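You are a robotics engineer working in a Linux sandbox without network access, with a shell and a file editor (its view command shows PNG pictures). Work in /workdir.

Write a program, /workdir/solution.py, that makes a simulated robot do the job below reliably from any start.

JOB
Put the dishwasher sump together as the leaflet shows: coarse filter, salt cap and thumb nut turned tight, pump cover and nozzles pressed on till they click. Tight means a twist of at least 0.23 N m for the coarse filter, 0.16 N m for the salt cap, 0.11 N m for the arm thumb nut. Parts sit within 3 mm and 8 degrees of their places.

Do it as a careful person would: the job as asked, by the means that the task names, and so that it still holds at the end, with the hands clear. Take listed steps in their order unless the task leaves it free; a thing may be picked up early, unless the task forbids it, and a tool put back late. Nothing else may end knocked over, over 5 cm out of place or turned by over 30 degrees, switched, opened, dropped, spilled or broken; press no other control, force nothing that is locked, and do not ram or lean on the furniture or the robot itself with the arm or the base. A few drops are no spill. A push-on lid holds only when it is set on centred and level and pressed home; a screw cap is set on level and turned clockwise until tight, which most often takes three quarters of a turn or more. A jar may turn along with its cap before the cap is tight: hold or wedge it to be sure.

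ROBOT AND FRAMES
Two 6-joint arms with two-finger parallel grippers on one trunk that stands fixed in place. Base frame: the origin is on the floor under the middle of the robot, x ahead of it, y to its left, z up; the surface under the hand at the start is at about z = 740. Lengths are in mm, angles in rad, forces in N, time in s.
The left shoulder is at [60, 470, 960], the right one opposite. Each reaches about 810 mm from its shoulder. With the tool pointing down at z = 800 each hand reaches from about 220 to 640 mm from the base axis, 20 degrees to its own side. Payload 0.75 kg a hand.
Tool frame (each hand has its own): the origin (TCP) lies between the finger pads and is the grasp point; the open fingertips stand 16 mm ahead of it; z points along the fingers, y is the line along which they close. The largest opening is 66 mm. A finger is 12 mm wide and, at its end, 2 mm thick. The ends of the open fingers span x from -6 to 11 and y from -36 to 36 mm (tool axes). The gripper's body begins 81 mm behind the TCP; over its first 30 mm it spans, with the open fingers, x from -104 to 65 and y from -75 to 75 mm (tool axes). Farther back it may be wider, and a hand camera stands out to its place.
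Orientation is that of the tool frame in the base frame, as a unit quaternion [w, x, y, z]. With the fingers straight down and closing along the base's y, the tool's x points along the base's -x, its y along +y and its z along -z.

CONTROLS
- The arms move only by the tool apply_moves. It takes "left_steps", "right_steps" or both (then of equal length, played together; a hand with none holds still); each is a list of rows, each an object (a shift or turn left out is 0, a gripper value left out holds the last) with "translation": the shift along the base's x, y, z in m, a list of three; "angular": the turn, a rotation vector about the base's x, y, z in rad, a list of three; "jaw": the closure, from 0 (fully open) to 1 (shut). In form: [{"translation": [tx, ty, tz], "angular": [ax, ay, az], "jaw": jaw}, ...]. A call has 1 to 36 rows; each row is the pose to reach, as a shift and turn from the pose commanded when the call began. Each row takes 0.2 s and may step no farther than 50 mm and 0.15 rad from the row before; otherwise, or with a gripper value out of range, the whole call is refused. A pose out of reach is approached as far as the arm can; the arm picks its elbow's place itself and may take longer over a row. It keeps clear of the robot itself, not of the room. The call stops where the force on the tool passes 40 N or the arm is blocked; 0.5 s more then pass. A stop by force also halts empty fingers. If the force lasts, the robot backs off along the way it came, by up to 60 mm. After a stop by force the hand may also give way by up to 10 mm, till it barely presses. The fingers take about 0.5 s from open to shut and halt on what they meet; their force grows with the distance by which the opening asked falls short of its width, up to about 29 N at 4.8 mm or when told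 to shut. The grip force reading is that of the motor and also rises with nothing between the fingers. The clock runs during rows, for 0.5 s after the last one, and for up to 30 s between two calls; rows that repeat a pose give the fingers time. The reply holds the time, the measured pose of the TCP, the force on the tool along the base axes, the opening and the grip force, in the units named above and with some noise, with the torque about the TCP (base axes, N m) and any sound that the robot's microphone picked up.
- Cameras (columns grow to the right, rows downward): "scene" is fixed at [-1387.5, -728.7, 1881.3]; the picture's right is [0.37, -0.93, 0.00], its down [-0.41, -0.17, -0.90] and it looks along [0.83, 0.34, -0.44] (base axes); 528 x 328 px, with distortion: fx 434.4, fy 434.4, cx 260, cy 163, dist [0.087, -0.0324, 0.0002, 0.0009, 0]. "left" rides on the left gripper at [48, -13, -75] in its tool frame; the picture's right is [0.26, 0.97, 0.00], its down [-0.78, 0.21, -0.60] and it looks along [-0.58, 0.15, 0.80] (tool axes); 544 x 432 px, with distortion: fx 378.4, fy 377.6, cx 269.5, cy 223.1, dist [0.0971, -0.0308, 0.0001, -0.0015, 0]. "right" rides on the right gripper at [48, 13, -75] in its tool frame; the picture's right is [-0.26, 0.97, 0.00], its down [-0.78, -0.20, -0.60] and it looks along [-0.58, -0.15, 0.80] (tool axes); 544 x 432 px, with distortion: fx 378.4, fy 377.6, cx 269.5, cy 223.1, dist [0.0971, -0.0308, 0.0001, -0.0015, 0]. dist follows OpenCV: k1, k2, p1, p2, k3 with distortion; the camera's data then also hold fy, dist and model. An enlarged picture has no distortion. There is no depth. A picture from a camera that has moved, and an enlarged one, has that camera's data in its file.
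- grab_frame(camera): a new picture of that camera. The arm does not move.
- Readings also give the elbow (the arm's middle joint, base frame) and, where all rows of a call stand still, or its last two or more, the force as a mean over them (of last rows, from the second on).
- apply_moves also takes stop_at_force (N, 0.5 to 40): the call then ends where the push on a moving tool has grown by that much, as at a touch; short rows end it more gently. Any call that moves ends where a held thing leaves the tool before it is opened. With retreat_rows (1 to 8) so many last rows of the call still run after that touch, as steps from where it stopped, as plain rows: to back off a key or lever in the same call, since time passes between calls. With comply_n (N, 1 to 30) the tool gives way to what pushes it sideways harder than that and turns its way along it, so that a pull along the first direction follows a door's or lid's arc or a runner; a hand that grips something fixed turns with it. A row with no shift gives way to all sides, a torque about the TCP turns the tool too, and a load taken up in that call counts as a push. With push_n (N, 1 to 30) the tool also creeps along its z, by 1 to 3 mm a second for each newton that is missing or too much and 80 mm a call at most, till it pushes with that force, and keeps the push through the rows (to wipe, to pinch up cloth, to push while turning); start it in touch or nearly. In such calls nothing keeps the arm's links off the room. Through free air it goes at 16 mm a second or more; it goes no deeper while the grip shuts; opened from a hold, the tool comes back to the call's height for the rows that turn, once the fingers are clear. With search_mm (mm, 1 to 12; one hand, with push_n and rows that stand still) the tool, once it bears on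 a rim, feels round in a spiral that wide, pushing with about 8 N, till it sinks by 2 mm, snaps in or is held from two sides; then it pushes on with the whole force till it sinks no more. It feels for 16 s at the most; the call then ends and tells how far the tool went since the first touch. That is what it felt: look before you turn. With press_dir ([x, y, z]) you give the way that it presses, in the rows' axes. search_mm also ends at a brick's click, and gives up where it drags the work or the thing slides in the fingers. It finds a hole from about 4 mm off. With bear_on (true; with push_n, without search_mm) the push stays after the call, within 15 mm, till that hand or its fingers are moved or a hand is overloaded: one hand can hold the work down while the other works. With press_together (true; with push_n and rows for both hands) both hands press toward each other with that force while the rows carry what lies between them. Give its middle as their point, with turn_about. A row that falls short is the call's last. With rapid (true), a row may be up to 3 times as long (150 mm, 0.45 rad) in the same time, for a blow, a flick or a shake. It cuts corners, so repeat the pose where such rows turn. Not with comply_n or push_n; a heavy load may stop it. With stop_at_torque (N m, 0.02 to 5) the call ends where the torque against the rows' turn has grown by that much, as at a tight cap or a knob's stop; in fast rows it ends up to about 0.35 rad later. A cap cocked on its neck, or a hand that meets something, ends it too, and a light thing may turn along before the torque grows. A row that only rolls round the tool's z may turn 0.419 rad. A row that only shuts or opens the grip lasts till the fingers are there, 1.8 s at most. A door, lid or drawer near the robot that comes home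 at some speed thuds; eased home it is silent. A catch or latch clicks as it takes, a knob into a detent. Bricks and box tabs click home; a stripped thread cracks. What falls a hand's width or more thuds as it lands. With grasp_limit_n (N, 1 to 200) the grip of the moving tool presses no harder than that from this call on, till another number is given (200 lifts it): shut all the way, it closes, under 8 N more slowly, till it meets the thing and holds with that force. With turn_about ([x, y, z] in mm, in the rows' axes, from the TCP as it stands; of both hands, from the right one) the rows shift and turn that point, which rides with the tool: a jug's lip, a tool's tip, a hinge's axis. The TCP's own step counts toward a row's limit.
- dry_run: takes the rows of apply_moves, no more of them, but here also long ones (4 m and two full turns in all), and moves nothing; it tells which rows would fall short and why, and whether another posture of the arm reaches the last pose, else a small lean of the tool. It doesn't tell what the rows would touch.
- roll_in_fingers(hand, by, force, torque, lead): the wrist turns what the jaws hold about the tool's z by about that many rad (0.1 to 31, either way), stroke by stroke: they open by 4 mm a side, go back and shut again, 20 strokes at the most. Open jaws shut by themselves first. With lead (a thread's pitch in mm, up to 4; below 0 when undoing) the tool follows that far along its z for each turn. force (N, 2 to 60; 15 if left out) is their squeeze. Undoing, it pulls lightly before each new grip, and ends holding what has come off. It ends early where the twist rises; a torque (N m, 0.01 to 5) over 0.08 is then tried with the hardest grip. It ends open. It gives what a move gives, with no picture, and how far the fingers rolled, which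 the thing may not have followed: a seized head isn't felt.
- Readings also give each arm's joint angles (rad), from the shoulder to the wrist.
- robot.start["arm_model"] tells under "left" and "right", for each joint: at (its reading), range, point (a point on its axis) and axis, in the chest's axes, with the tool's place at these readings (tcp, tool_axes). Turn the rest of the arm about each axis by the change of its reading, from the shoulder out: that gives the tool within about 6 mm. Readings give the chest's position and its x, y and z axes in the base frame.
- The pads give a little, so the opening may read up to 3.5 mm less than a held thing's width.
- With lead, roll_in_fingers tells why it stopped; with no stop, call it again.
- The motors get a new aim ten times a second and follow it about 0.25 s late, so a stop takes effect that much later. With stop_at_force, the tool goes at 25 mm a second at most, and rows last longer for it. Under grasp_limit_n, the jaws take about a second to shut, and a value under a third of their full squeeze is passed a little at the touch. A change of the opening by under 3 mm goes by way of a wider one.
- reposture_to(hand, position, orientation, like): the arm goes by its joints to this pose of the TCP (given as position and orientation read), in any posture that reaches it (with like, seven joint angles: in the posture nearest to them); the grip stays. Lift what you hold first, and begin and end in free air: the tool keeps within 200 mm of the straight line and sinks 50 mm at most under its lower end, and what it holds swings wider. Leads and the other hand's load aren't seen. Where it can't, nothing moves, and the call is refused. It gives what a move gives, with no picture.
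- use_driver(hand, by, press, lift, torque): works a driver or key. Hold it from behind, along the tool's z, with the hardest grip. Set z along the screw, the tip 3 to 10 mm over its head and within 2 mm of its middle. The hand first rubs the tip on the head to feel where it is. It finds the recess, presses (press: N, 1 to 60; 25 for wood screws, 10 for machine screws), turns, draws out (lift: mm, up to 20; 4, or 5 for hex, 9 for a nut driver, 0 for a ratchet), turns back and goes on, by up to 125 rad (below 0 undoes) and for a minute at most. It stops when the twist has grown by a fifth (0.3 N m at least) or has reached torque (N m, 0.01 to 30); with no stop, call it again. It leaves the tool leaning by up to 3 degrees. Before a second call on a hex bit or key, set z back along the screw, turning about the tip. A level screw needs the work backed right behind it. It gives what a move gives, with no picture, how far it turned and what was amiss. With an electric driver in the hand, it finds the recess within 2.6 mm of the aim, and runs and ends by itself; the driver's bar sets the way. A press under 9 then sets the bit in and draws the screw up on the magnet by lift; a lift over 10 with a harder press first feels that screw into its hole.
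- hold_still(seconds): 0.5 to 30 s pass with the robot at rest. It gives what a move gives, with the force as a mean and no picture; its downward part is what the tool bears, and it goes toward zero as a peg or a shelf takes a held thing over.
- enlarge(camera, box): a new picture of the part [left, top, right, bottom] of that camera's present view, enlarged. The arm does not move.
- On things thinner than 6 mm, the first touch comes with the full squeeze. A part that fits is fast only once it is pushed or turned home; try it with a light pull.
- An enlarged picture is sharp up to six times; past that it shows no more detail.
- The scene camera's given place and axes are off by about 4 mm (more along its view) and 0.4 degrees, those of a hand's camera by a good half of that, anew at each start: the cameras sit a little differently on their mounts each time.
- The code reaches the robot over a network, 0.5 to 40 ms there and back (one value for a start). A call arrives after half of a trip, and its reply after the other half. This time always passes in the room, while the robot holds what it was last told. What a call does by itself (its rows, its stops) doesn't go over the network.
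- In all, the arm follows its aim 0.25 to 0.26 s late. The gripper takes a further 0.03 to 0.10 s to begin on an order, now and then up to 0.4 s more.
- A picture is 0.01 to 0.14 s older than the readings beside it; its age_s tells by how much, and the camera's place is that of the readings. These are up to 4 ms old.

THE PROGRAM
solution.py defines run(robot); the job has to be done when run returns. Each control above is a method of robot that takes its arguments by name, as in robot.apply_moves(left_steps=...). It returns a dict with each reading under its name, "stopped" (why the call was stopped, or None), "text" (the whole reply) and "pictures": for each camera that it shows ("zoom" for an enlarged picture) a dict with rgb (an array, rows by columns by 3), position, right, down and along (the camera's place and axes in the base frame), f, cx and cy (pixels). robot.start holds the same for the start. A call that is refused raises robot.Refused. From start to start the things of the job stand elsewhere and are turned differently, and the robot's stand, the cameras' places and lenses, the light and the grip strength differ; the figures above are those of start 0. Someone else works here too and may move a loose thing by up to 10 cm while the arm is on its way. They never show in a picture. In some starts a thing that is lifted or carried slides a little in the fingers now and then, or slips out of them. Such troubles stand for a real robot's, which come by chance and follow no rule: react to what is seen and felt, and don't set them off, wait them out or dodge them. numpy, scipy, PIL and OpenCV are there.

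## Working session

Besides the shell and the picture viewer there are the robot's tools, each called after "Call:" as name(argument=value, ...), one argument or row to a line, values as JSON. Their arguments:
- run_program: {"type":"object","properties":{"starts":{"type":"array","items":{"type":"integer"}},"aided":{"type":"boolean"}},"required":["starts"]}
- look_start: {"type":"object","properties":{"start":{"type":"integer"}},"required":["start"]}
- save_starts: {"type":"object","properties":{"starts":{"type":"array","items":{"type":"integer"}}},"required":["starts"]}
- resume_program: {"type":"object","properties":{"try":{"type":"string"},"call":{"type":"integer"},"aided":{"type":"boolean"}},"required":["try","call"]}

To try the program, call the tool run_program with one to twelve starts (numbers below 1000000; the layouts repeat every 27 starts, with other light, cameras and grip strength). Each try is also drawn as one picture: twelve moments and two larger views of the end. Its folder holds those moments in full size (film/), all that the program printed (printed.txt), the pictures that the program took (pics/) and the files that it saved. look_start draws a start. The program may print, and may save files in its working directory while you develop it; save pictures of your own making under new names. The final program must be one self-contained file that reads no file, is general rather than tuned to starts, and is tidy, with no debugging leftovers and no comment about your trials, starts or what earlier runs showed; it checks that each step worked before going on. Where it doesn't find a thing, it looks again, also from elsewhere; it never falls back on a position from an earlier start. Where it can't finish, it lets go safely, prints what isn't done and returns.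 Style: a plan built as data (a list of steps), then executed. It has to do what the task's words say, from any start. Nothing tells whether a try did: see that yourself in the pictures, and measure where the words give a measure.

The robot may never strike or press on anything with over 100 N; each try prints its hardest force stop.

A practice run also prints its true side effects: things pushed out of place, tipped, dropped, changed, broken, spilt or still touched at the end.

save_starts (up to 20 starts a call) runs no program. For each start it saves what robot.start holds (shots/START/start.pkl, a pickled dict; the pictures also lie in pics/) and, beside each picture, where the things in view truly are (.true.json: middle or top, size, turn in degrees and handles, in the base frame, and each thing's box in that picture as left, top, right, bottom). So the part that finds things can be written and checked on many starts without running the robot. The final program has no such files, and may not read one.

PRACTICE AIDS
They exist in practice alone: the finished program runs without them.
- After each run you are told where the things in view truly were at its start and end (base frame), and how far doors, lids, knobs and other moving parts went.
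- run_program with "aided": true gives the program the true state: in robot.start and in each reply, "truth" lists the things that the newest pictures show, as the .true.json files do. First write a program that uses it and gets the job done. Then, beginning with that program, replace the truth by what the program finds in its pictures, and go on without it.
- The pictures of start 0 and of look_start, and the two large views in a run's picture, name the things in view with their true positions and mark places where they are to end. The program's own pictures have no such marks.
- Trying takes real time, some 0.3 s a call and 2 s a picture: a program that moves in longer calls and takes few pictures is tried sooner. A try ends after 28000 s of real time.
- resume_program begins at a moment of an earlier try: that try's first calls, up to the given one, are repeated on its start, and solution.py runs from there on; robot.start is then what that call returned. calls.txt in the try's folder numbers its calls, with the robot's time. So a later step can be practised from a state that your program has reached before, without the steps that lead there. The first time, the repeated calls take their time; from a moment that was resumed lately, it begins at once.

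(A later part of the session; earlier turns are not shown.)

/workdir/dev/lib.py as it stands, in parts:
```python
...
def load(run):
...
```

Call:
run_program(
  starts=[500,501,502,503,504,505,506,507,508,509,510,511],
  aided=false,
)

```text
start 500: the program ran to its end; ended at 1564 s after 1055 calls; force stops 0; side effects: none; picture: runs/042_start500/film.png
truly, at the start (base frame, mm): dishwasher sump middle [535.0, -95.0, 798.0], turned -55.0 degrees; sump seal middle [442.0, 148.0, 751.0], turned -101.0 degrees; flat screen middle [584.0, 141.0, 750.0], turned 21.0 degrees; fine filter middle [319.0, 152.0, 769.0], turned 44.0 degrees; pump impeller middle [648.0, -316.0, 753.0], turned 0.0 degrees; bearing ring middle [370.0, -54.0, 744.0], turned 31.0 degrees; spray arm middle [301.0, -42.0, 750.0], turned -86.0 degrees; coarse filter middle [574.0, -320.0, 773.0], turned -98.0 degrees; pump cover middle [455.0, -284.0, 756.0], turned -94.0 degrees; salt cap middle [352.0, -278.0, 750.0], turned -100.0 degrees; arm thumb nut middle [279.0, -244.0, 749.0], turned 156.0 degrees; blue nozzle middle [439.0, 211.0, 747.0], turned 17.0 degrees; blue nozzle middle [519.0, -276.0, 747.0], turned 68.0 degrees; orange nozzle middle [363.0, 48.0, 749.0], turned 61.0 degrees; yellow baby bottle middle [400.0, -405.0, 796.0], turned -90.0 degrees; green baby bottle middle [485.0, -405.0, 796.0], turned -90.0 degrees
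truly, at the end (base frame, mm): dishwasher sump middle [531.0, -99.0, 798.0], turned -57.0 degrees; flat screen middle [493.0, -43.0, 800.0], turned -57.0 degrees; fine filter middle [487.0, -46.0, 779.0], turned 13.0 degrees; pump impeller middle [500.0, -131.0, 799.0], turned 25.0 degrees; spray arm middle [565.0, -89.0, 842.0], turned -55.0 degrees; coarse filter middle [487.0, -46.0, 795.0], turned 163.0 degrees; pump cover middle [500.0, -131.0, 802.0], turned -30.0 degrees; salt cap middle [551.0, -188.0, 798.0], turned -96.0 degrees; arm thumb nut middle [565.0, -88.0, 855.0], turned -45.0 degrees; orange nozzle middle [625.0, -176.0, 855.0], turned -152.0 degrees; blue nozzle middle [530.0, -40.0, 853.0], turned 82.0 degrees; yellow baby bottle middle [400.0, -405.0, 796.0], turned -90.0 degrees; upturned half bowl middle [460.0, 485.0, 793.0], turned -90.0 degrees; dip tube middle [395.0, 347.0, 774.0], turned -90.0 degrees; outlet pipe middle [310.0, 305.0, 777.0], turned -90.0 degrees; bottle teat middle [315.0, -400.0, 758.0], turned -90.0 degrees
The sump is put together.

start 501: the program ran to its end; ended at 1700 s after 1186 calls; force stops 0; side effects: none; picture: runs/042_start501/film.png
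truly, at the start (base frame, mm): dishwasher sump middle [507.0, -77.0, 798.0], turned -92.0 degrees; sump seal middle [364.0, 150.0, 751.0], turned -62.0 degrees; flat screen middle [527.0, 156.0, 750.0], turned 93.0 degrees; fine filter middle [355.0, 51.0, 769.0], turned 13.0 degrees; pump impeller middle [294.0, -66.0, 753.0], turned -49.0 degrees; spray arm middle [647.0, -96.0, 750.0], turned 91.0 degrees; coarse filter middle [651.0, -278.0, 773.0], turned 118.0 degrees; pump cover middle [474.0, -290.0, 756.0], turned -55.0 degrees; salt cap middle [358.0, -303.0, 750.0], turned 84.0 degrees; arm thumb nut middle [353.0, -74.0, 749.0], turned 57.0 degrees; blue nozzle middle [397.0, -213.0, 747.0], turned 142.0 degrees; orange nozzle middle [385.0, -6.0, 749.0], turned 175.0 degrees; blue nozzle middle [536.0, -296.0, 747.0], turned -74.0 degrees; orange nozzle middle [289.0, 135.0, 749.0], turned -53.0 degrees; seal rest middle [364.0, 150.0, 744.0], turned -62.0 degrees; yellow baby bottle middle [400.0, -405.0, 796.0], turned -90.0 degrees
truly, at the end (base frame, mm): dishwasher sump middle [487.0, -84.0, 798.0], turned -93.0 degrees; flat screen middle [491.0, -17.0, 800.0], turned -93.0 degrees; fine filter middle [483.0, -16.0, 779.0], turned -3.0 degrees; bearing ring middle [521.0, -96.0, 828.0], turned 103.0 degrees; spray arm middle [520.0, -96.0, 842.0], turned 87.0 degrees; coarse filter middle [483.0, -16.0, 795.0], turned -38.0 degrees; pump cover middle [443.0, -92.0, 802.0], turned -35.0 degrees; salt cap middle [451.0, -168.0, 798.0], turned 62.0 degrees; arm thumb nut middle [521.0, -96.0, 855.0], turned 61.0 degrees; blue nozzle middle [524.0, -36.0, 853.0], turned 137.0 degrees; orange nozzle middle [526.0, 10.0, 855.0], turned 171.0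 degrees; orange nozzle middle [515.0, -202.0, 855.0], turned -105.0 degrees; yellow baby bottle middle [400.0, -405.0, 796.0], turned -90.0 degrees; upturned half bowl middle [460.0, 485.0, 793.0], turned -90.0 degrees; dip tube middle [395.0, 347.0, 774.0], turned -90.0 degrees; bottle teat middle [315.0, -400.0, 758.0], turned -90.0 degrees
The sump is put together.

start 502: the program ran to its end; ended at 1916 s after 1329 calls; force stops 0; side effects: none; picture: runs/042_start502/film.png
truly, at the start (base frame, mm): dishwasher sump middle [612.0, -102.0, 798.0], turned 96.0 degrees; sump seal middle [506.0, 109.0, 751.0], turned -82.0 degrees; flat screen middle [633.0, 96.0, 750.0], turned -91.0 degrees; fine filter middle [331.0, 156.0, 769.0], turned -4.0 degrees; pump impeller middle [468.0, -106.0, 753.0], turned -135.0 degrees; bearing ring middle [485.0, -309.0, 744.0], turned 78.0 degrees; spray arm middle [394.0, -87.0, 750.0], turned -95.0 degrees; coarse filter middle [710.0, -381.0, 773.0], turned -21.0 degrees; pump cover middle [568.0, -320.0, 756.0], turned 142.0 degrees; salt cap middle [384.0, -312.0, 750.0], turned -80.0 degrees; arm thumb nut middle [367.0, -387.0, 749.0], turned 145.0 degrees; blue nozzle middle [428.0, 112.0, 747.0], turned 168.0 degrees; orange nozzle middle [650.0, -333.0, 749.0], turned 68.0 degrees; blue nozzle middle [470.0, 26.0, 747.0], turned 144.0 degrees; orange nozzle middle [640.0, -380.0, 749.0], turned -80.0 degrees; yellow baby bottle middle [450.0, -455.0, 796.0], turned -90.0 degrees
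truly, at the end (base frame, mm): dishwasher sump middle [583.0, -108.0, 798.0], turned 88.0 degrees; flat screen middle [581.0, -175.0, 800.0], turned 88.0 degrees; fine filter middle [589.0, -175.0, 779.0], turned -46.0 degrees; spray arm middle [549.0, -96.0, 842.0], turned -93.0 degrees; coarse filter middle [589.0, -176.0, 795.0], turned 172.0 degrees; pump cover middle [627.0, -99.0, 802.0], turned 149.0 degrees; salt cap middle [618.0, -23.0, 798.0], turned 54.0 degrees; arm thumb nut middle [549.0, -97.0, 855.0], turned -49.0 degrees; orange nozzle middle [544.0, -202.0, 855.0], turned -3.0 degrees; yellow baby bottle middle [450.0, -455.0, 796.0], turned -90.0 degrees; bottle teat middle [365.0, -450.0, 758.0], turned -90.0 degrees; bottle teat middle [365.0, -518.0, 758.0], turned -90.0 degrees; upturned half bowl middle [510.0, 435.0, 793.0], turned -90.0 degrees; outlet pipe middle [360.0, 255.0, 777.0], turned -90.0 degrees; dip tube middle [445.0, 297.0, 774.0], turned -90.0 degrees; green baby bottle middle [535.0, -455.0, 796.0], turned -90.0 degrees
The sump is put together.

start 503: the program ran to its end; ended at 1643 s after 1135 calls; force stops 0; side effects: none; picture: runs/042_start503/film.png
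truly, at the start (base frame, mm): dishwasher sump middle [554.0, 114.0, 798.0], turned -88.0 degrees; sump seal middle [398.0, 258.0, 751.0], turned -94.0 degrees; flat screen middle [552.0, 321.0, 750.0], turned -95.0 degrees; fine filter middle [318.0, 295.0, 769.0], turned -158.0 degrees; pump impeller middle [559.0, -167.0, 753.0], turned 152.0 degrees; bearing ring middle [381.0, 94.0, 744.0], turned 59.0 degrees; spray arm middle [299.0, 92.0, 750.0], turned -95.0 degrees; coarse filter middle [386.0, -31.0, 773.0], turned 1.0 degrees; pump cover middle [713.0, -146.0, 756.0], turned -68.0 degrees; salt cap middle [424.0, -142.0, 750.0], turned -114.0 degrees; arm thumb nut middle [442.0, 101.0, 749.0], turned 168.0 degrees; blue nozzle middle [373.0, 30.0, 747.0], turned 41.0 degrees; orange nozzle middle [320.0, -184.0, 749.0], turned 144.0 degrees; blue nozzle middle [500.0, -106.0, 747.0], turned 63.0 degrees; orange nozzle middle [289.0, 369.0, 749.0], turned -41.0 degrees; yellow baby bottle middle [400.0, -255.0, 796.0], turned -90.0 degrees
truly, at the end (base frame, mm): dishwasher sump middle [537.0, 133.0, 798.0], turned -88.0 degrees; flat screen middle [534.0, 201.0, 800.0], turned -88.0 degrees; fine filter middle [526.0, 201.0, 779.0], turned -146.0 degrees; spray arm middle [571.0, 125.0, 842.0], turned -88.0 degrees; coarse filter middle [526.0, 201.0, 795.0], turned -155.0 degrees; pump cover middle [493.0, 122.0, 802.0], turned -16.0 degrees; salt cap middle [508.0, 46.0, 798.0], turned 119.0 degrees; arm thumb nut middle [571.0, 125.0, 855.0], turned 177.0 degrees; blue nozzle middle [569.0, 185.0, 853.0], turned 81.0 degrees; orange nozzle middle [575.0, 20.0, 855.0], turned 178.0 degrees; blue nozzle middle [573.0, 66.0, 853.0], turned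 107.0 degrees; orange nozzle middle [567.0, 231.0, 855.0], turned -29.0 degrees; outlet pipe middle [310.0, 455.0, 777.0], turned -90.0 degrees; trap cup middle [393.0, 417.0, 764.0], turned -90.0 degrees; dip tube middle [395.0, 497.0, 774.0], turned -90.0 degrees; bottle teat middle [315.0, -386.0, 758.0], turned -90.0 degrees
The sump is put together.

start 504: the program ran to its end; ended at 1647 s after 1074 calls; force stops 0; side effects: none; picture: runs/042_start504/film.png
truly, at the start (base frame, mm): dishwasher sump middle [537.0, -46.0, 798.0], turned 79.0 degrees; sump seal middle [402.0, 167.0, 751.0], turned -99.0 degrees; flat screen middle [539.0, 151.0, 750.0], turned -92.0 degrees; fine filter middle [383.0, 17.0, 769.0], turned -120.0 degrees; pump impeller middle [587.0, -232.0, 753.0], turned -66.0 degrees; bearing ring middle [357.0, -323.0, 744.0], turned -21.0 degrees; spray arm middle [310.0, -55.0, 750.0], turned -90.0 degrees; coarse filter middle [771.0, -320.0, 773.0], turned -66.0 degrees; pump cover middle [666.0, -252.0, 756.0], turned 174.0 degrees; salt cap middle [398.0, -248.0, 750.0], turned 111.0 degrees; arm thumb nut middle [252.0, -88.0, 749.0], turned -40.0 degrees; blue nozzle middle [272.0, -319.0, 747.0], turned 78.0 degrees; orange nozzle middle [509.0, 223.0, 749.0], turned -7.0 degrees; blue nozzle middle [294.0, 251.0, 747.0], turned -143.0 degrees; orange nozzle middle [492.0, -225.0, 749.0], turned 158.0 degrees; yellow baby bottle middle [400.0, -405.0, 796.0], turned -90.0 degrees
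truly, at the end (base frame, mm): dishwasher sump middle [534.0, -42.0, 798.0], turned 79.0 degrees; flat screen middle [521.0, -108.0, 800.0], turned 78.0 degrees; bearing ring middle [503.0, -26.0, 828.0], turned 147.0 degrees; spray arm middle [502.0, -26.0, 842.0], turned -100.0 degrees; coarse filter middle [528.0, -110.0, 795.0], turned -35.0 degrees; pump cover middle [579.0, -41.0, 802.0], turned -137.0 degrees; salt cap middle [582.0, 36.0, 798.0], turned 148.0 degrees; arm thumb nut middle [502.0, -26.0, 855.0], turned -73.0 degrees; blue nozzle middle [272.0, -319.0, 747.0], turned 78.0 degrees; orange nozzle middle [509.0, 223.0, 749.0], turned -7.0 degrees; blue nozzle middle [513.0, 33.0, 853.0], turned 76.0 degrees; orange nozzle middle [492.0, -225.0, 749.0], turned 158.0 degrees; yellow baby bottle middle [400.0, -405.0, 796.0], turned -90.0 degrees; upturned half bowl middle [460.0, 485.0, 793.0], turned -90.0 degrees; dip tube middle [395.0, 347.0, 774.0], turned -90.0 degrees; outlet pipe middle [310.0, 305.0, 777.0], turned -90.0 degrees
Not done: blue nozzle, orange nozzle, orange nozzle (no hand can bring the blue nozzle to its place).

start 505: the program ran to its end; ended at 1534 s after 1042 calls; force stops 0; side effects: none; picture: runs/042_start505/film.png
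truly, at the start (base frame, mm): dishwasher sump middle [507.0, 160.0, 798.0], turned -90.0 degrees; sump seal middle [406.0, 337.0, 751.0], turned -96.0 degrees; flat screen middle [559.0, 364.0, 750.0], turned 110.0 degrees; pump impeller middle [549.0, -11.0, 753.0], turned 12.0 degrees; bearing ring middle [384.0, -136.0, 744.0], turned 127.0 degrees; spray arm middle [310.0, 145.0, 750.0], turned -90.0 degrees; coarse filter middle [684.0, -116.0, 773.0], turned 23.0 degrees; pump cover middle [496.0, -134.0, 756.0], turned -98.0 degrees; salt cap middle [438.0, -18.0, 750.0], turned -81.0 degrees; arm thumb nut middle [344.0, -71.0, 749.0], turned 120.0 degrees; orange nozzle middle [342.0, -16.0, 749.0], turned 153.0 degrees; orange nozzle middle [337.0, -136.0, 749.0], turned 53.0 degrees; yellow baby bottle middle [400.0, -205.0, 796.0], turned -90.0 degrees; bottle teat middle [315.0, -200.0, 758.0], turned -90.0 degrees; green baby bottle middle [485.0, -205.0, 796.0], turned -90.0 degrees; bottle teat middle [315.0, -268.0, 758.0], turned -90.0 degrees
truly, at the end (base frame, mm): dishwasher sump middle [506.0, 161.0, 798.0], turned -90.0 degrees; flat screen middle [507.0, 228.0, 800.0], turned -91.0 degrees; spray arm middle [540.0, 151.0, 842.0], turned -89.0 degrees; coarse filter middle [499.0, 229.0, 795.0], turned -96.0 degrees; pump cover middle [462.0, 151.0, 802.0], turned 22.0 degrees; salt cap middle [474.0, 75.0, 798.0], turned -41.0 degrees; arm thumb nut middle [540.0, 150.0, 855.0], turned 168.0 degrees; orange nozzle middle [539.0, 257.0, 855.0], turned -176.0 degrees; blue nozzle middle [539.0, 211.0, 853.0], turned -18.0 degrees; orange nozzle middle [542.0, 45.0, 855.0], turned 85.0 degrees; outlet pipe middle [310.0, 505.0, 777.0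], turned -90.0 degrees; trap cup middle [393.0, 467.0, 764.0], turned -90.0 degrees; dip tube middle [395.0, 547.0, 774.0], turned -90.0 degrees; vent insert middle [315.0, -425.0, 749.0], turned -90.0 degrees; vent insert middle [315.0, -491.0, 749.0], turned -90.0 degrees; bottle teat middle [315.0, -336.0, 758.0], turned -90.0 degrees
The sump is put together.

start 506: the program ran to its end; ended at 1721 s after 1173 calls; force stops 0; side effects: none; picture: runs/042_start506/film.png
truly, at the start (base frame, mm): dishwasher sump middle [636.0, -64.0, 798.0], turned -93.0 degrees; sump seal middle [468.0, 166.0, 751.0], turned -89.0 degrees; flat screen middle [657.0, 152.0, 750.0], turned 110.0 degrees; fine filter middle [385.0, 204.0, 769.0], turned -26.0 degrees; pump impeller middle [739.0, -356.0, 753.0], turned -86.0 degrees; bearing ring middle [677.0, -222.0, 744.0], turned -160.0 degrees; spray arm middle [410.0, -55.0, 750.0], turned -90.0 degrees; coarse filter middle [671.0, -322.0, 773.0], turned 88.0 degrees; pump cover middle [544.0, -286.0, 756.0], turned -65.0 degrees; salt cap middle [422.0, -297.0, 750.0], turned 66.0 degrees; arm thumb nut middle [345.0, -58.0, 749.0], turned -43.0 degrees; blue nozzle middle [503.0, -131.0, 747.0], turned 179.0 degrees; orange nozzle middle [485.0, 106.0, 749.0], turned 28.0 degrees; blue nozzle middle [457.0, -35.0, 747.0], turned -96.0 degrees; orange nozzle middle [516.0, -203.0, 749.0], turned -147.0 degrees; bottle teat middle [415.0, -400.0, 758.0], turned -90.0 degrees
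truly, at the end (base frame, mm): dishwasher sump middle [566.0, -68.0, 798.0], turned -91.0 degrees; flat screen middle [568.0, -1.0, 800.0], turned -90.0 degrees; fine filter middle [560.0, -1.0, 779.0], turned 134.0 degrees; bearing ring middle [600.0, -79.0, 828.0], turned -162.0 degrees; spray arm middle [600.0, -79.0, 842.0], turned -89.0 degrees; coarse filter middle [560.0, 0.0, 795.0], turned -31.0 degrees; pump cover middle [522.0, -78.0, 802.0], turned -46.0 degrees; salt cap middle [533.0, -154.0, 798.0], turned 75.0 degrees; arm thumb nut middle [600.0, -79.0, 855.0], turned -46.0 degrees; blue nozzle middle [601.0, -138.0, 853.0], turned 172.0 degrees; orange nozzle middle [599.0, 27.0, 855.0], turned 31.0 degrees; blue nozzle middle [599.0, -18.0, 853.0], turned -97.0 degrees; orange nozzle middle [601.0, -184.0, 855.0], turned 164.0 degrees; outlet pipe middle [410.0, 305.0, 777.0], turned -90.0 degrees; yellow baby bottle middle [500.0, -405.0, 796.0], turned -90.0 degrees; bottle teat middle [415.0, -400.0, 758.0], turned -90.0 degrees
The sump is put together.

start 507: the program ran to its end; ended at 1437 s after 1015 calls; force stops 0; side effects: none; picture: runs/042_start507/film.png
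truly, at the start (base frame, mm): dishwasher sump middle [540.0, -80.0, 798.0], turned -88.0 degrees; sump seal middle [413.0, 179.0, 751.0], turned -99.0 degrees; flat screen middle [544.0, 133.0, 750.0], turned -73.0 degrees; fine filter middle [396.0, 52.0, 769.0], turned -123.0 degrees; pump impeller middle [478.0, -242.0, 753.0], turned -91.0 degrees; bearing ring middle [372.0, -64.0, 744.0], turned 73.0 degrees; spray arm middle [290.0, -32.0, 750.0], turned 88.0 degrees; coarse filter middle [571.0, -323.0, 773.0], turned 172.0 degrees; pump cover middle [689.0, -350.0, 756.0], turned 178.0 degrees; salt cap middle [389.0, -208.0, 750.0], turned -53.0 degrees; arm thumb nut middle [293.0, -264.0, 749.0], turned 52.0 degrees; orange nozzle middle [338.0, 244.0, 749.0], turned 17.0 degrees; blue nozzle middle [376.0, -22.0, 747.0], turned -170.0 degrees; orange nozzle middle [369.0, -308.0, 749.0], turned 136.0 degrees; seal rest middle [413.0, 179.0, 744.0], turned -99.0 degrees; trap cup middle [393.0, 267.0, 764.0], turned -90.0 degrees
truly, at the end (base frame, mm): dishwasher sump middle [529.0, -88.0, 798.0], turned -90.0 degrees; flat screen middle [529.0, -20.0, 800.0], turned -91.0 degrees; fine filter middle [521.0, -20.0, 779.0], turned -141.0 degrees; bearing ring middle [563.0, -98.0, 828.0], turned 66.0 degrees; spray arm middle [563.0, -97.0, 842.0], turned 91.0 degrees; coarse filter middle [521.0, -20.0, 795.0], turned 63.0 degrees; pump cover middle [485.0, -98.0, 802.0], turned -150.0 degrees; salt cap middle [497.0, -174.0, 798.0], turned -62.0 degrees; arm thumb nut middle [563.0, -98.0, 855.0], turned -93.0 degrees; orange nozzle middle [562.0, 8.0, 855.0], turned -92.0 degrees; blue nozzle middle [563.0, -38.0, 853.0], turned 171.0 degrees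; orange nozzle middle [565.0, -203.0, 855.0], turned 98.0 degrees; yellow baby bottle middle [400.0, -405.0, 796.0], turned -90.0 degrees; upturned half bowl middle [460.0, 485.0, 793.0], turned -90.0 degrees; dip tube middle [395.0, 347.0, 774.0], turned -90.0 degrees; outlet pipe middle [310.0, 305.0, 777.0], turned -90.0 degrees
The sump is put together.

start 508: the program ran to its end; ended at 1729 s after 1202 calls; force stops 0; side effects: none; picture: runs/042_start508/film.png
truly, at the start (base frame, mm): dishwasher sump middle [525.0, -65.0, 798.0], turned -90.0 degrees; sump seal middle [415.0, 159.0, 751.0], turned -65.0 degrees; flat screen middle [579.0, 148.0, 750.0], turned -35.0 degrees; fine filter middle [304.0, 220.0, 769.0], turned 8.0 degrees; pump impeller middle [691.0, -340.0, 753.0], turned 81.0 degrees; bearing ring middle [340.0, -320.0, 744.0], turned -26.0 degrees; spray arm middle [310.0, -55.0, 750.0], turned -90.0 degrees; coarse filter middle [632.0, -248.0, 773.0], turned 48.0 degrees; pump cover middle [472.0, -258.0, 756.0], turned -54.0 degrees; salt cap middle [341.0, -241.0, 750.0], turned 129.0 degrees; arm thumb nut middle [275.0, -346.0, 749.0], turned 101.0 degrees; blue nozzle middle [369.0, -1.0, 747.0], turned -29.0 degrees; orange nozzle middle [640.0, -81.0, 749.0], turned -146.0 degrees; blue nozzle middle [356.0, 63.0, 747.0], turned -142.0 degrees; seal rest middle [415.0, 159.0, 744.0], turned -65.0 degrees; trap cup middle [393.0, 267.0, 764.0], turned -90.0 degrees
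truly, at the end (base frame, mm): dishwasher sump middle [502.0, -67.0, 798.0], turned -96.0 degrees; flat screen middle [509.0, 0.0, 800.0], turned -96.0 degrees; fine filter middle [501.0, 1.0, 779.0], turned 11.0 degrees; bearing ring middle [534.0, -81.0, 828.0], turned 141.0 degrees; spray arm middle [534.0, -80.0, 842.0], turned -98.0 degrees; coarse filter middle [501.0, 1.0, 795.0], turned -123.0 degrees; pump cover middle [457.0, -73.0, 802.0], turned -40.0 degrees; salt cap middle [461.0, -150.0, 798.0], turned 128.0 degrees; arm thumb nut middle [534.0, -81.0, 855.0], turned -79.0 degrees; orange nozzle middle [550.0, 24.0, 855.0], turned -146.0 degrees; blue nozzle middle [543.0, -21.0, 853.0], turned -160.0 degrees; orange nozzle middle [519.0, -185.0, 855.0], turned 5.0 degrees; yellow baby bottle middle [400.0, -405.0, 796.0], turned -90.0 degrees; upturned half bowl middle [460.0, 485.0, 793.0], turned -90.0 degrees; dip tube middle [395.0, 347.0, 774.0], turned -90.0 degrees; outlet pipe middle [310.0, 305.0, 777.0], turned -90.0 degrees
The sump is put together.

start 509: the program ran to its end; ended at 1672 s after 1145 calls; force stops 1, the hardest at 40 N; side effects: none; picture: runs/042_start509/film.png
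truly, at the start (base frame, mm): dishwasher sump middle [550.0, 32.0, 798.0], turned -85.0 degrees; sump seal middle [375.0, 191.0, 751.0], turned -58.0 degrees; flat screen middle [574.0, 258.0, 750.0], turned -77.0 degrees; fine filter middle [287.0, 131.0, 769.0], turned 152.0 degrees; pump impeller middle [342.0, 36.0, 753.0], turned -144.0 degrees; spray arm middle [278.0, -51.0, 750.0], turned 89.0 degrees; coarse filter middle [536.0, -147.0, 773.0], turned -120.0 degrees; pump cover middle [664.0, -177.0, 756.0], turned 143.0 degrees; salt cap middle [406.0, -134.0, 750.0], turned -179.0 degrees; arm thumb nut middle [318.0, -226.0, 749.0], turned 27.0 degrees; blue nozzle middle [471.0, 208.0, 747.0], turned -145.0 degrees; orange nozzle middle [409.0, -197.0, 749.0], turned -39.0 degrees; blue nozzle middle [373.0, 282.0, 747.0], turned 153.0 degrees; orange nozzle middle [391.0, 38.0, 749.0], turned 77.0 degrees; seal rest middle [375.0, 191.0, 744.0], turned -58.0 degrees; yellow baby bottle middle [400.0, -305.0, 796.0], turned -90.0 degrees
truly, at the end (base frame, mm): dishwasher sump middle [530.0, 48.0, 798.0], turned -82.0 degrees; flat screen middle [520.0, 115.0, 800.0], turned -82.0 degrees; spray arm middle [565.0, 44.0, 842.0], turned 97.0 degrees; coarse filter middle [512.0, 115.0, 795.0], turned 100.0 degrees; pump cover middle [488.0, 32.0, 802.0], turned 162.0 degrees; salt cap middle [511.0, -41.0, 798.0], turned -170.0 degrees; arm thumb nut middle [565.0, 44.0, 855.0], turned 114.0 degrees; blue nozzle middle [572.0, -15.0, 853.0], turned -56.0 degrees; orange nozzle middle [577.0, -61.0, 855.0], turned 130.0 degrees; blue nozzle middle [558.0, 103.0, 853.0], turned 151.0 degrees; orange nozzle middle [552.0, 149.0, 855.0], turned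 93.0 degrees; outlet pipe middle [310.0, 405.0, 777.0], turned -90.0 degrees; dip tube middle [395.0, 447.0, 774.0], turned -90.0 degrees; yellow baby bottle middle [400.0, -305.0, 796.0], turned -90.0 degrees; bottle teat middle [315.0, -436.0, 758.0], turned -90.0 degrees; bottle teat middle [315.0, -368.0, 758.0], turned -90.0 degrees
The sump is put together.

start 510: the program ran to its end; ended at 1847 s after 941 calls; force stops 0; side effects: dw coarse on the floor; picture: runs/042_start510/film.png
truly, at the start (base frame, mm): dishwasher sump middle [544.0, 45.0, 798.0], turned -96.0 degrees; sump seal middle [385.0, 276.0, 751.0], turned -80.0 degrees; flat screen middle [548.0, 237.0, 750.0], turned -88.0 degrees; fine filter middle [308.0, 319.0, 769.0], turned 1.0 degrees; pump impeller middle [646.0, -148.0, 753.0], turned 133.0 degrees; bearing ring middle [326.0, -164.0, 744.0], turned -14.0 degrees; spray arm middle [341.0, 69.0, 750.0], turned -104.0 degrees; coarse filter middle [286.0, -229.0, 773.0], turned -20.0 degrees; pump cover middle [577.0, -166.0, 756.0], turned 94.0 degrees; salt cap middle [410.0, -192.0, 750.0], turned -88.0 degrees; arm thumb nut middle [492.0, -148.0, 749.0], turned -151.0 degrees; blue nozzle middle [424.0, -121.0, 747.0], turned -10.0 degrees; orange nozzle middle [428.0, -67.0, 749.0], turned -25.0 degrees; orange nozzle middle [430.0, -11.0, 749.0], turned 139.0 degrees; yellow baby bottle middle [400.0, -305.0, 796.0], turned -90.0 degrees; bottle teat middle [315.0, -300.0, 758.0], turned -90.0 degrees
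truly, at the end (base frame, mm): dishwasher sump middle [533.0, 43.0, 798.0], turned -102.0 degrees; flat screen middle [546.0, 109.0, 800.0], turned -102.0 degrees; fine filter middle [538.0, 111.0, 779.0], turned -9.0 degrees; bearing ring middle [564.0, 26.0, 828.0], turned 14.0 degrees; spray arm middle [342.0, 72.0, 750.0], turned -105.0 degrees; pump cover middle [488.0, 42.0, 802.0], turned 112.0 degrees; salt cap middle [484.0, -35.0, 798.0], turned -109.0 degrees; arm thumb nut middle [492.0, -148.0, 749.0], turned -151.0 degrees; blue nozzle middle [424.0, -121.0, 747.0], turned -10.0 degrees; orange nozzle middle [428.0, -67.0, 749.0], turned -25.0 degrees; orange nozzle middle [430.0, -11.0, 749.0], turned 139.0 degrees; outlet pipe middle [310.0, 405.0, 777.0], turned -90.0 degrees; dip tube middle [395.0, 447.0, 774.0], turned -90.0 degrees; trap cup middle [393.0, 367.0, 764.0], turned -90.0 degrees; yellow baby bottle middle [400.0, -305.0, 796.0], turned -90.0 degrees; bottle teat middle [315.0, -436.0, 758.0], turned -90.0 degrees
Not done: coarse filter, spray arm, thumb nut, blue nozzle, blue nozzle, orange nozzle, orange nozzle (the coarse filter is not to be found).

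start 511: the program ran to its end; ended at 1737 s after 1201 calls; force stops 0; side effects: none; picture: runs/042_start511/film.png
truly, at the start (base frame, mm): dishwasher sump middle [510.0, -9.0, 798.0], turned -79.0 degrees; sump seal middle [402.0, 217.0, 751.0], turned -86.0 degrees; flat screen middle [555.0, 206.0, 750.0], turned 115.0 degrees; fine filter middle [317.0, 204.0, 769.0], turned 76.0 degrees; pump impeller middle [374.0, -259.0, 753.0], turned -95.0 degrees; spray arm middle [295.0, 5.0, 750.0], turned -86.0 degrees; coarse filter middle [601.0, -242.0, 773.0], turned 18.0 degrees; pump cover middle [288.0, -196.0, 756.0], turned 168.0 degrees; salt cap middle [491.0, -278.0, 750.0], turned -90.0 degrees; arm thumb nut middle [403.0, -189.0, 749.0], turned 94.0 degrees; blue nozzle middle [381.0, 23.0, 747.0], turned -65.0 degrees; orange nozzle middle [637.0, 97.0, 749.0], turned -88.0 degrees; blue nozzle middle [646.0, 45.0, 747.0], turned -45.0 degrees; orange nozzle middle [648.0, -61.0, 749.0], turned 141.0 degrees; trap cup middle [393.0, 317.0, 764.0], turned -90.0 degrees; seal rest middle [402.0, 217.0, 744.0], turned -86.0 degrees
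truly, at the end (base frame, mm): dishwasher sump middle [462.0, -15.0, 798.0], turned -84.0 degrees; flat screen middle [454.0, 52.0, 800.0], turned -84.0 degrees; spray arm middle [496.0, -21.0, 842.0], turned -80.0 degrees; coarse filter middle [446.0, 52.0, 795.0], turned -144.0 degrees; pump cover middle [419.0, -30.0, 802.0], turned 165.0 degrees; salt cap middle [439.0, -104.0, 798.0], turned -104.0 degrees; arm thumb nut middle [496.0, -21.0, 855.0], turned 118.0 degrees; blue nozzle middle [486.0, 38.0, 853.0], turned -41.0 degrees; orange nozzle middle [515.0, -124.0, 856.0], turned -138.0 degrees; orange nozzle middle [478.0, 84.0, 855.0], turned 79.0 degrees; yellow baby bottle middle [400.0, -355.0, 796.0], turned -90.0 degrees; outlet pipe middle [310.0, 355.0, 777.0], turned -90.0 degrees; dip tube middle [395.0, 397.0, 774.0], turned -90.0 degrees; bottle teat middle [315.0, -486.0, 758.0], turned -90.0 degrees; trap cup middle [393.0, 317.0, 764.0], turned -90.0 degrees; green baby bottle middle [485.0, -355.0, 796.0], turned -90.0 degrees
The sump is put together.
```

```bash
cd /workdir; cp solution.py dev/clean_v1.py; ls runs/042_start504 runs/042_start510; ls runs/042_start504/pics | wc -l; ls runs/042_start504/pics | tail -6; tail -12 runs/042_start504/calls.txt | cut -c1-260; echo; grep -nE "stopped|thud|left the tool" runs/042_start510/calls.txt | cut -c1-260 | head; grep -nE "stopped|thud|force" runs/042_start509/calls.txt | cut -c1-260 | head -5
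```

```text
runs/042_start504:
calls.txt
film
film.png
pics
printed.txt
solution.py

runs/042_start510:
calls.txt
film
film.png
pics
printed.txt
solution.py
376
942_right.json
942_right.png
962_right.json
962_right.png
982_right.json
982_right.png
1063 1614.5 s grab_frame
1064 1619.6 s apply_moves
1065 1619.6 s grab_frame
1066 1625.0 s apply_moves
1067 1625.0 s grab_frame
1068 1630.0 s apply_moves
1069 1630.1 s grab_frame
1070 1635.2 s apply_moves
1071 1635.2 s grab_frame
1072 1640.4 s apply_moves
1073 1640.4 s grab_frame
1074 1647.0 s apply_moves
```

View /workdir/runs/042_start504/film.png

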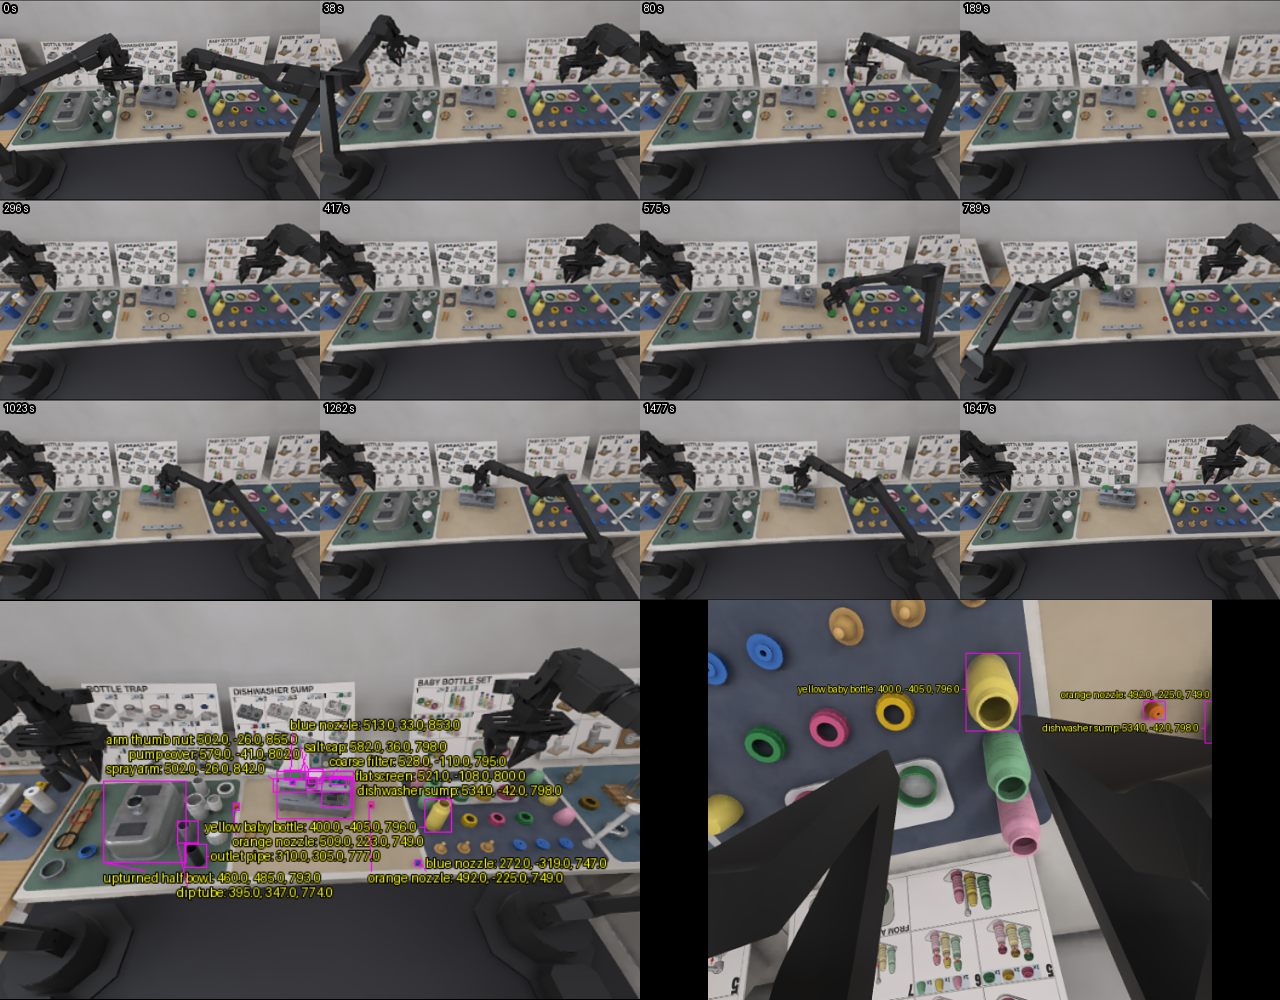

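View /workdir/runs/042_start510/film.png

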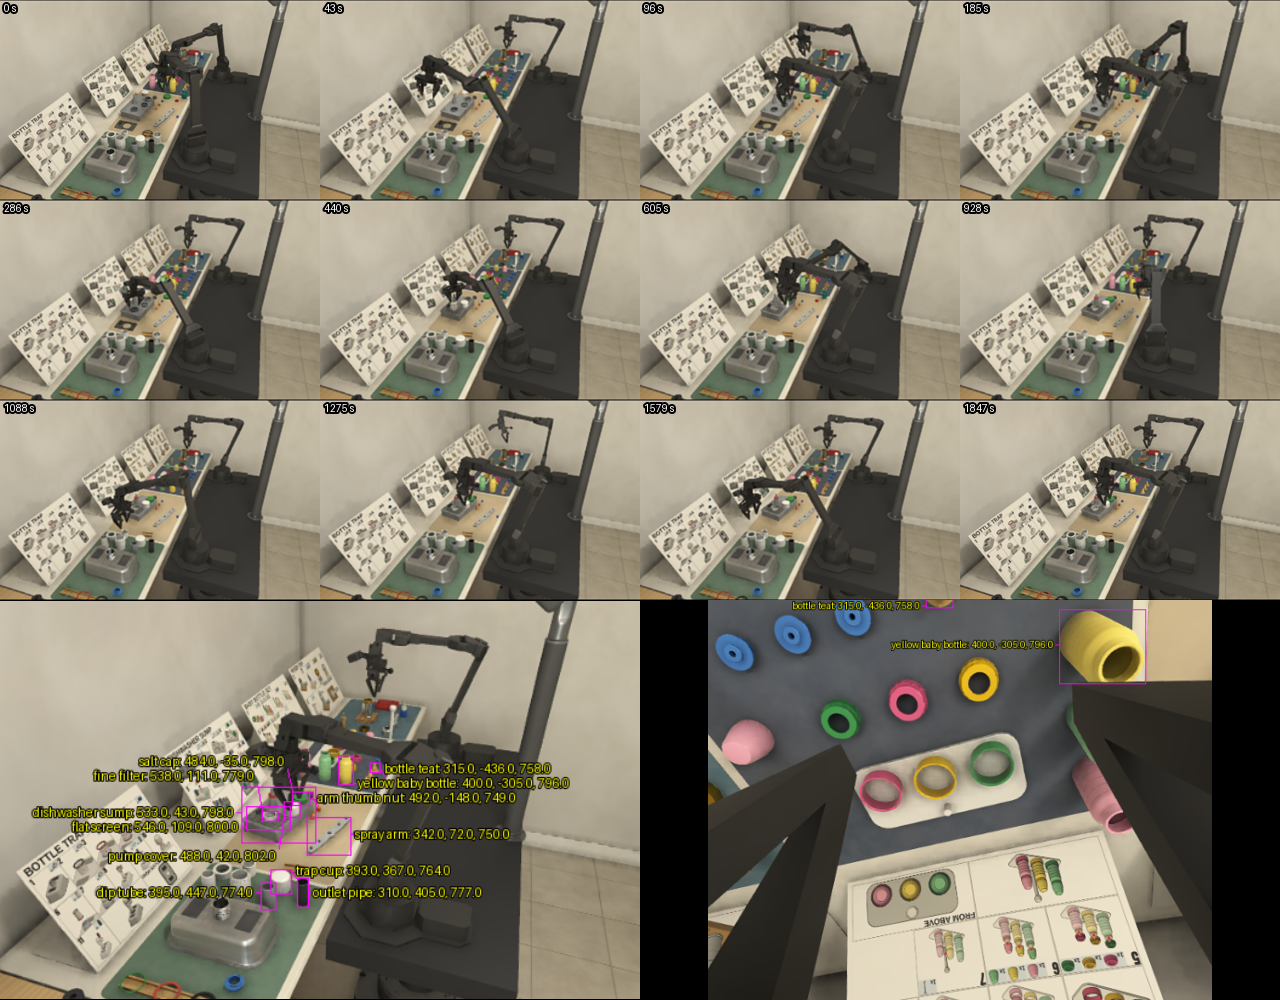

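```bash
cd /workdir; ls runs/042_start504/pics | grep png | sort -n | tr '\n' ' ' | sed 's/\.png//g; s/_right/r/g; s/_left/l/g; s/_zoom/z/g'; echo; echo; ls runs/042_start510/pics | grep png | sort -n | tr '\n' ' ' | sed 's/\.png//g; s/_right/r/g; s/_left/l/g; s/_zoom/z/g'; echo; awk '$2>905 && $2<1000' runs/042_start510/calls.txt | tr '\n' ';'; cat runs/042_start504/pics/982_right.json | head -c 600; cat dev/dry2.py
```

```text
000l 000r 000_scene 006l 008l 011l 013l 016l 018l 021l 023l 026l 028l 031l 033l 036l 039l 043r 045r 048r 052r 054r 057r 059r 062r 064r 066r 069r 071r 074r 076r 079z 083z 085z 089z 091z 095z 099z 101z 103z 107z 110z 112z 116z 119z 122z 126z 128z 134z 137z 152z 155l 157l 161r 163r 166r 169r 171r 173z 175z 177z 186z 188r 189z 205r 206z 208z 210z 215z 218r 219z 234r 235z 239z 241l 246z 248z 259z 261z 267z 269r 270z 285r 286z 288z 290z 297z 299r 300z 317z 319z 325z 328r 329z 347r 348z 351z 353z 359z 361z 372z 374z 380z 382l 383z 402l 417l 432l 447l 463l 478l 491l 508l 523l 539l 555l 567l 578l 580l 581z 585z 587z 593z 596r 597z 615r 616z 618z 620z 627z 630z 640z 642z 648z 650r 651z 673r 696r 711r 713r 714z 716z 718z 725z 727r 728z 730r 731z 747r 748z 750z 752z 757z 760r 761z 772r 790r 809r 827r 847r 866r 885r 905r 923r 942r 962r 982r 1001r 1019r 1038r 1057r 1075r 1087r 1089r 1090z 1092r 1095z 1097z 1103z 1106l 1107z 1113l 1120l 1122l 1124l 1126l 1128l 1131l 

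000l 000r 000_scene 006l 008l 011l 015l 017l 020l 022l 025l 027l 029l 032l 034l 037l 039l 043r 046r 048r 051r 053r 056r 058r 061r 063r 066r 068r 071r 073r 076r 080z 083z 085z 089z 091z 095z 098z 101z 103z 106z 110z 112z 114z 118z 121z 124z 128z 130z 135z 138l 139z 154l 155z 158z 160z 169z 171r 172z 189r 190z 194z 196l 203l 205l 206l 223l 224z 227z 229z 237z 240r 241z 257z 259z 266z 268l 269z 287l 288z 291z 294z 300z 302r 303z 305r 306z 323r 342r 362r 381r 400r 418r 433r 448r 460r 473r 475r 476z 479z 481z 487z 490l 491z 508l 509z 512z 514z 522z 524z 535z 537l 539l 541l 545r 547r 549r 551r 554z 557z 559z 565z 572l 574l 577r 579r 581r 584r 586r 588z 590z 594z 597z 600z 602l 604l 607l 610l 612l 614l 616l 619l 621l 623l 625l 627l 629l 631l 634r 636r 638r 640r 642r 644r 646r 648r 651r 653r 655r 657r 659r 661r 665z 667z 669z 671z 674z 677z 679z 682z 685z 687l 689l 691l 693l 695l 698l 700l 702z 704z 706z 708z 710z 712l 714l 718l 721l 723l 725l 727l 729l 731l 733l 735l 737l 739l 741l 744r 746r 748r 750r 752r 754r 757r 759r 761r 763r 765r 767r 769r 771r 774z 776z 779z 781z 783z 786z 789z 791z 793l 795l 797l 799l 801l 803l 805l 808z 810z 812z 814z 816z 818l 820l 823l 826l 828l 830l 832l 834l 836l 838l 840l 842l 844l 846l 849r 852r 854r 856r 858r 860r 862r 864r 866r 868r 870r 872r 874r 876r 879z 882z 884z 886z 889z 891z 894z 896z 898l 900l 902l 904l 906l 908l 910l 912z 915z 917z 919z 921z 923l 925l 928l 931l 933l 935l 937l 939l 941l 943l 945l 947l 949l 951l 954r 956r 958r 960r 962r 964r 966r 969r 971r 973r 975r 977r 979r 981r 984z 986z 988z 990z 993z 995z 998z 1000z 
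540 914.4 s apply_moves;541 914.4 s enlarge;542 919.1 s apply_moves;543 919.1 s enlarge;544 924.2 s apply_moves;545 928.4 s apply_moves;546 928.4 s enlarge;547 935.4 s apply_moves;548 939.4 s apply_moves;549 939.4 s enlarge;550 946.0 s apply_moves;551 949.2 s apply_moves;552 949.2 s enlarge;553 952.1 s apply_moves;554 952.1 s grab_frame;555 954.9 s apply_moves;556 955.0 s grab_frame;557 960.0 s apply_moves;558 961.3 s apply_moves;559 961.3 s grab_frame;560 966.1 s apply_moves;561 968.0 s apply_moves;562 968.1 s grab_frame;563 971.1 s apply_moves;564 971.1 s grab_frame;565 974.5 s apply_moves;566 974.5 s grab_frame;567 977.1 s apply_moves;568 977.1 s grab_frame;569 979.5 s apply_moves;570 979.5 s grab_frame;571 981.5 s apply_moves;572 981.5 s grab_frame;573 983.7 s apply_moves;574 983.8 s grab_frame;575 988.6 s apply_moves;576 988.6 s grab_frame;577 993.0 s apply_moves;578 993.0 s grab_frame;579 996.8 s apply_moves;580 996.8 s grab_frame;{"position": [432.0, -4.1, 946.4], "right": [0.4078, 0.9101, 0.0748], "down": [0.447, -0.2703, 0.8528], "along": [0.7963, -0.3142, -0.517], "f": 378.4, "cx": 269.5, "cy": 223.1, "fy": 377.6, "dist": [0.0971, -0.0308, 0.0001, -0.0015, 0], "model": "radial", "age_s": 0.035}# dry planner from a saved state: dry2.py run:n ...
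exec(open('/workdir/dev/dry.py').read().split("if __name__")[0])
class _U(pickle.Unpickler):
    def persistent_load(s,k): return Fake(0) if k=='robot' else globals()[k]
Lost.__init__=lambda s,t:None
def setup(n,dx=0,dy=0):
    f=sorted(glob.glob(f'/workdir/runs/03[5-9]_start{n}/state_*.pkl')+glob.glob(f'/workdir/runs/04*_start{n}/state_*.pkl'),key=lambda f:(-int(f.split('/')[-2][:3]),int(f.split('_')[-1][:-4])))[0]
    job=_U(open(f,'rb')).load()[0];job.cleared=[];return job
if __name__=='__main__':
    from multiprocessing import Pool
    with Pool(os.cpu_count()) as p:
        for l in p.imap(dry,sys.argv[1:],1):print(l,flush=True)
```

```bash
cd /workdir; cat > dev/pv.py <<'E'
import sys, glob, cv2, numpy as np, json
out, run, cols, sc = sys.argv[1], sys.argv[2], int(sys.argv[3]), float(sys.argv[4]); ims = []
for n in sys.argv[5:]:
    f = sorted(glob.glob(f'/workdir/runs/{run}/pics/{int(n):03d}_*.png'))[0]; im = cv2.resize(cv2.imread(f), (int(544*sc), int(432*sc)), interpolation=cv2.INTER_AREA)
    p = json.load(open(f[:-3] + 'json'))['position']; cv2.putText(im, f'{n} {[round(x) for x in p]}', (3, 14), 0, .45, (0, 255, 255), 1); ims.append(im)
while len(ims) % cols: ims.append(ims[0] * 0)
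cv2.imwrite(out, np.vstack([np.hstack(ims[i:i+cols]) for i in range(0, len(ims), cols)]))
E
python3 dev/pv.py m.png 042_start504 5 0.5 79 83 85 89 91 95 99 101 103 107 110 112 116 119 122 126 128 134 137 152; python3 dev/pv.py m2.png 042_start510 4 0.6 508 509 512 514 522 524 535 537 545 547 554 557
```

```text
(no output)
```

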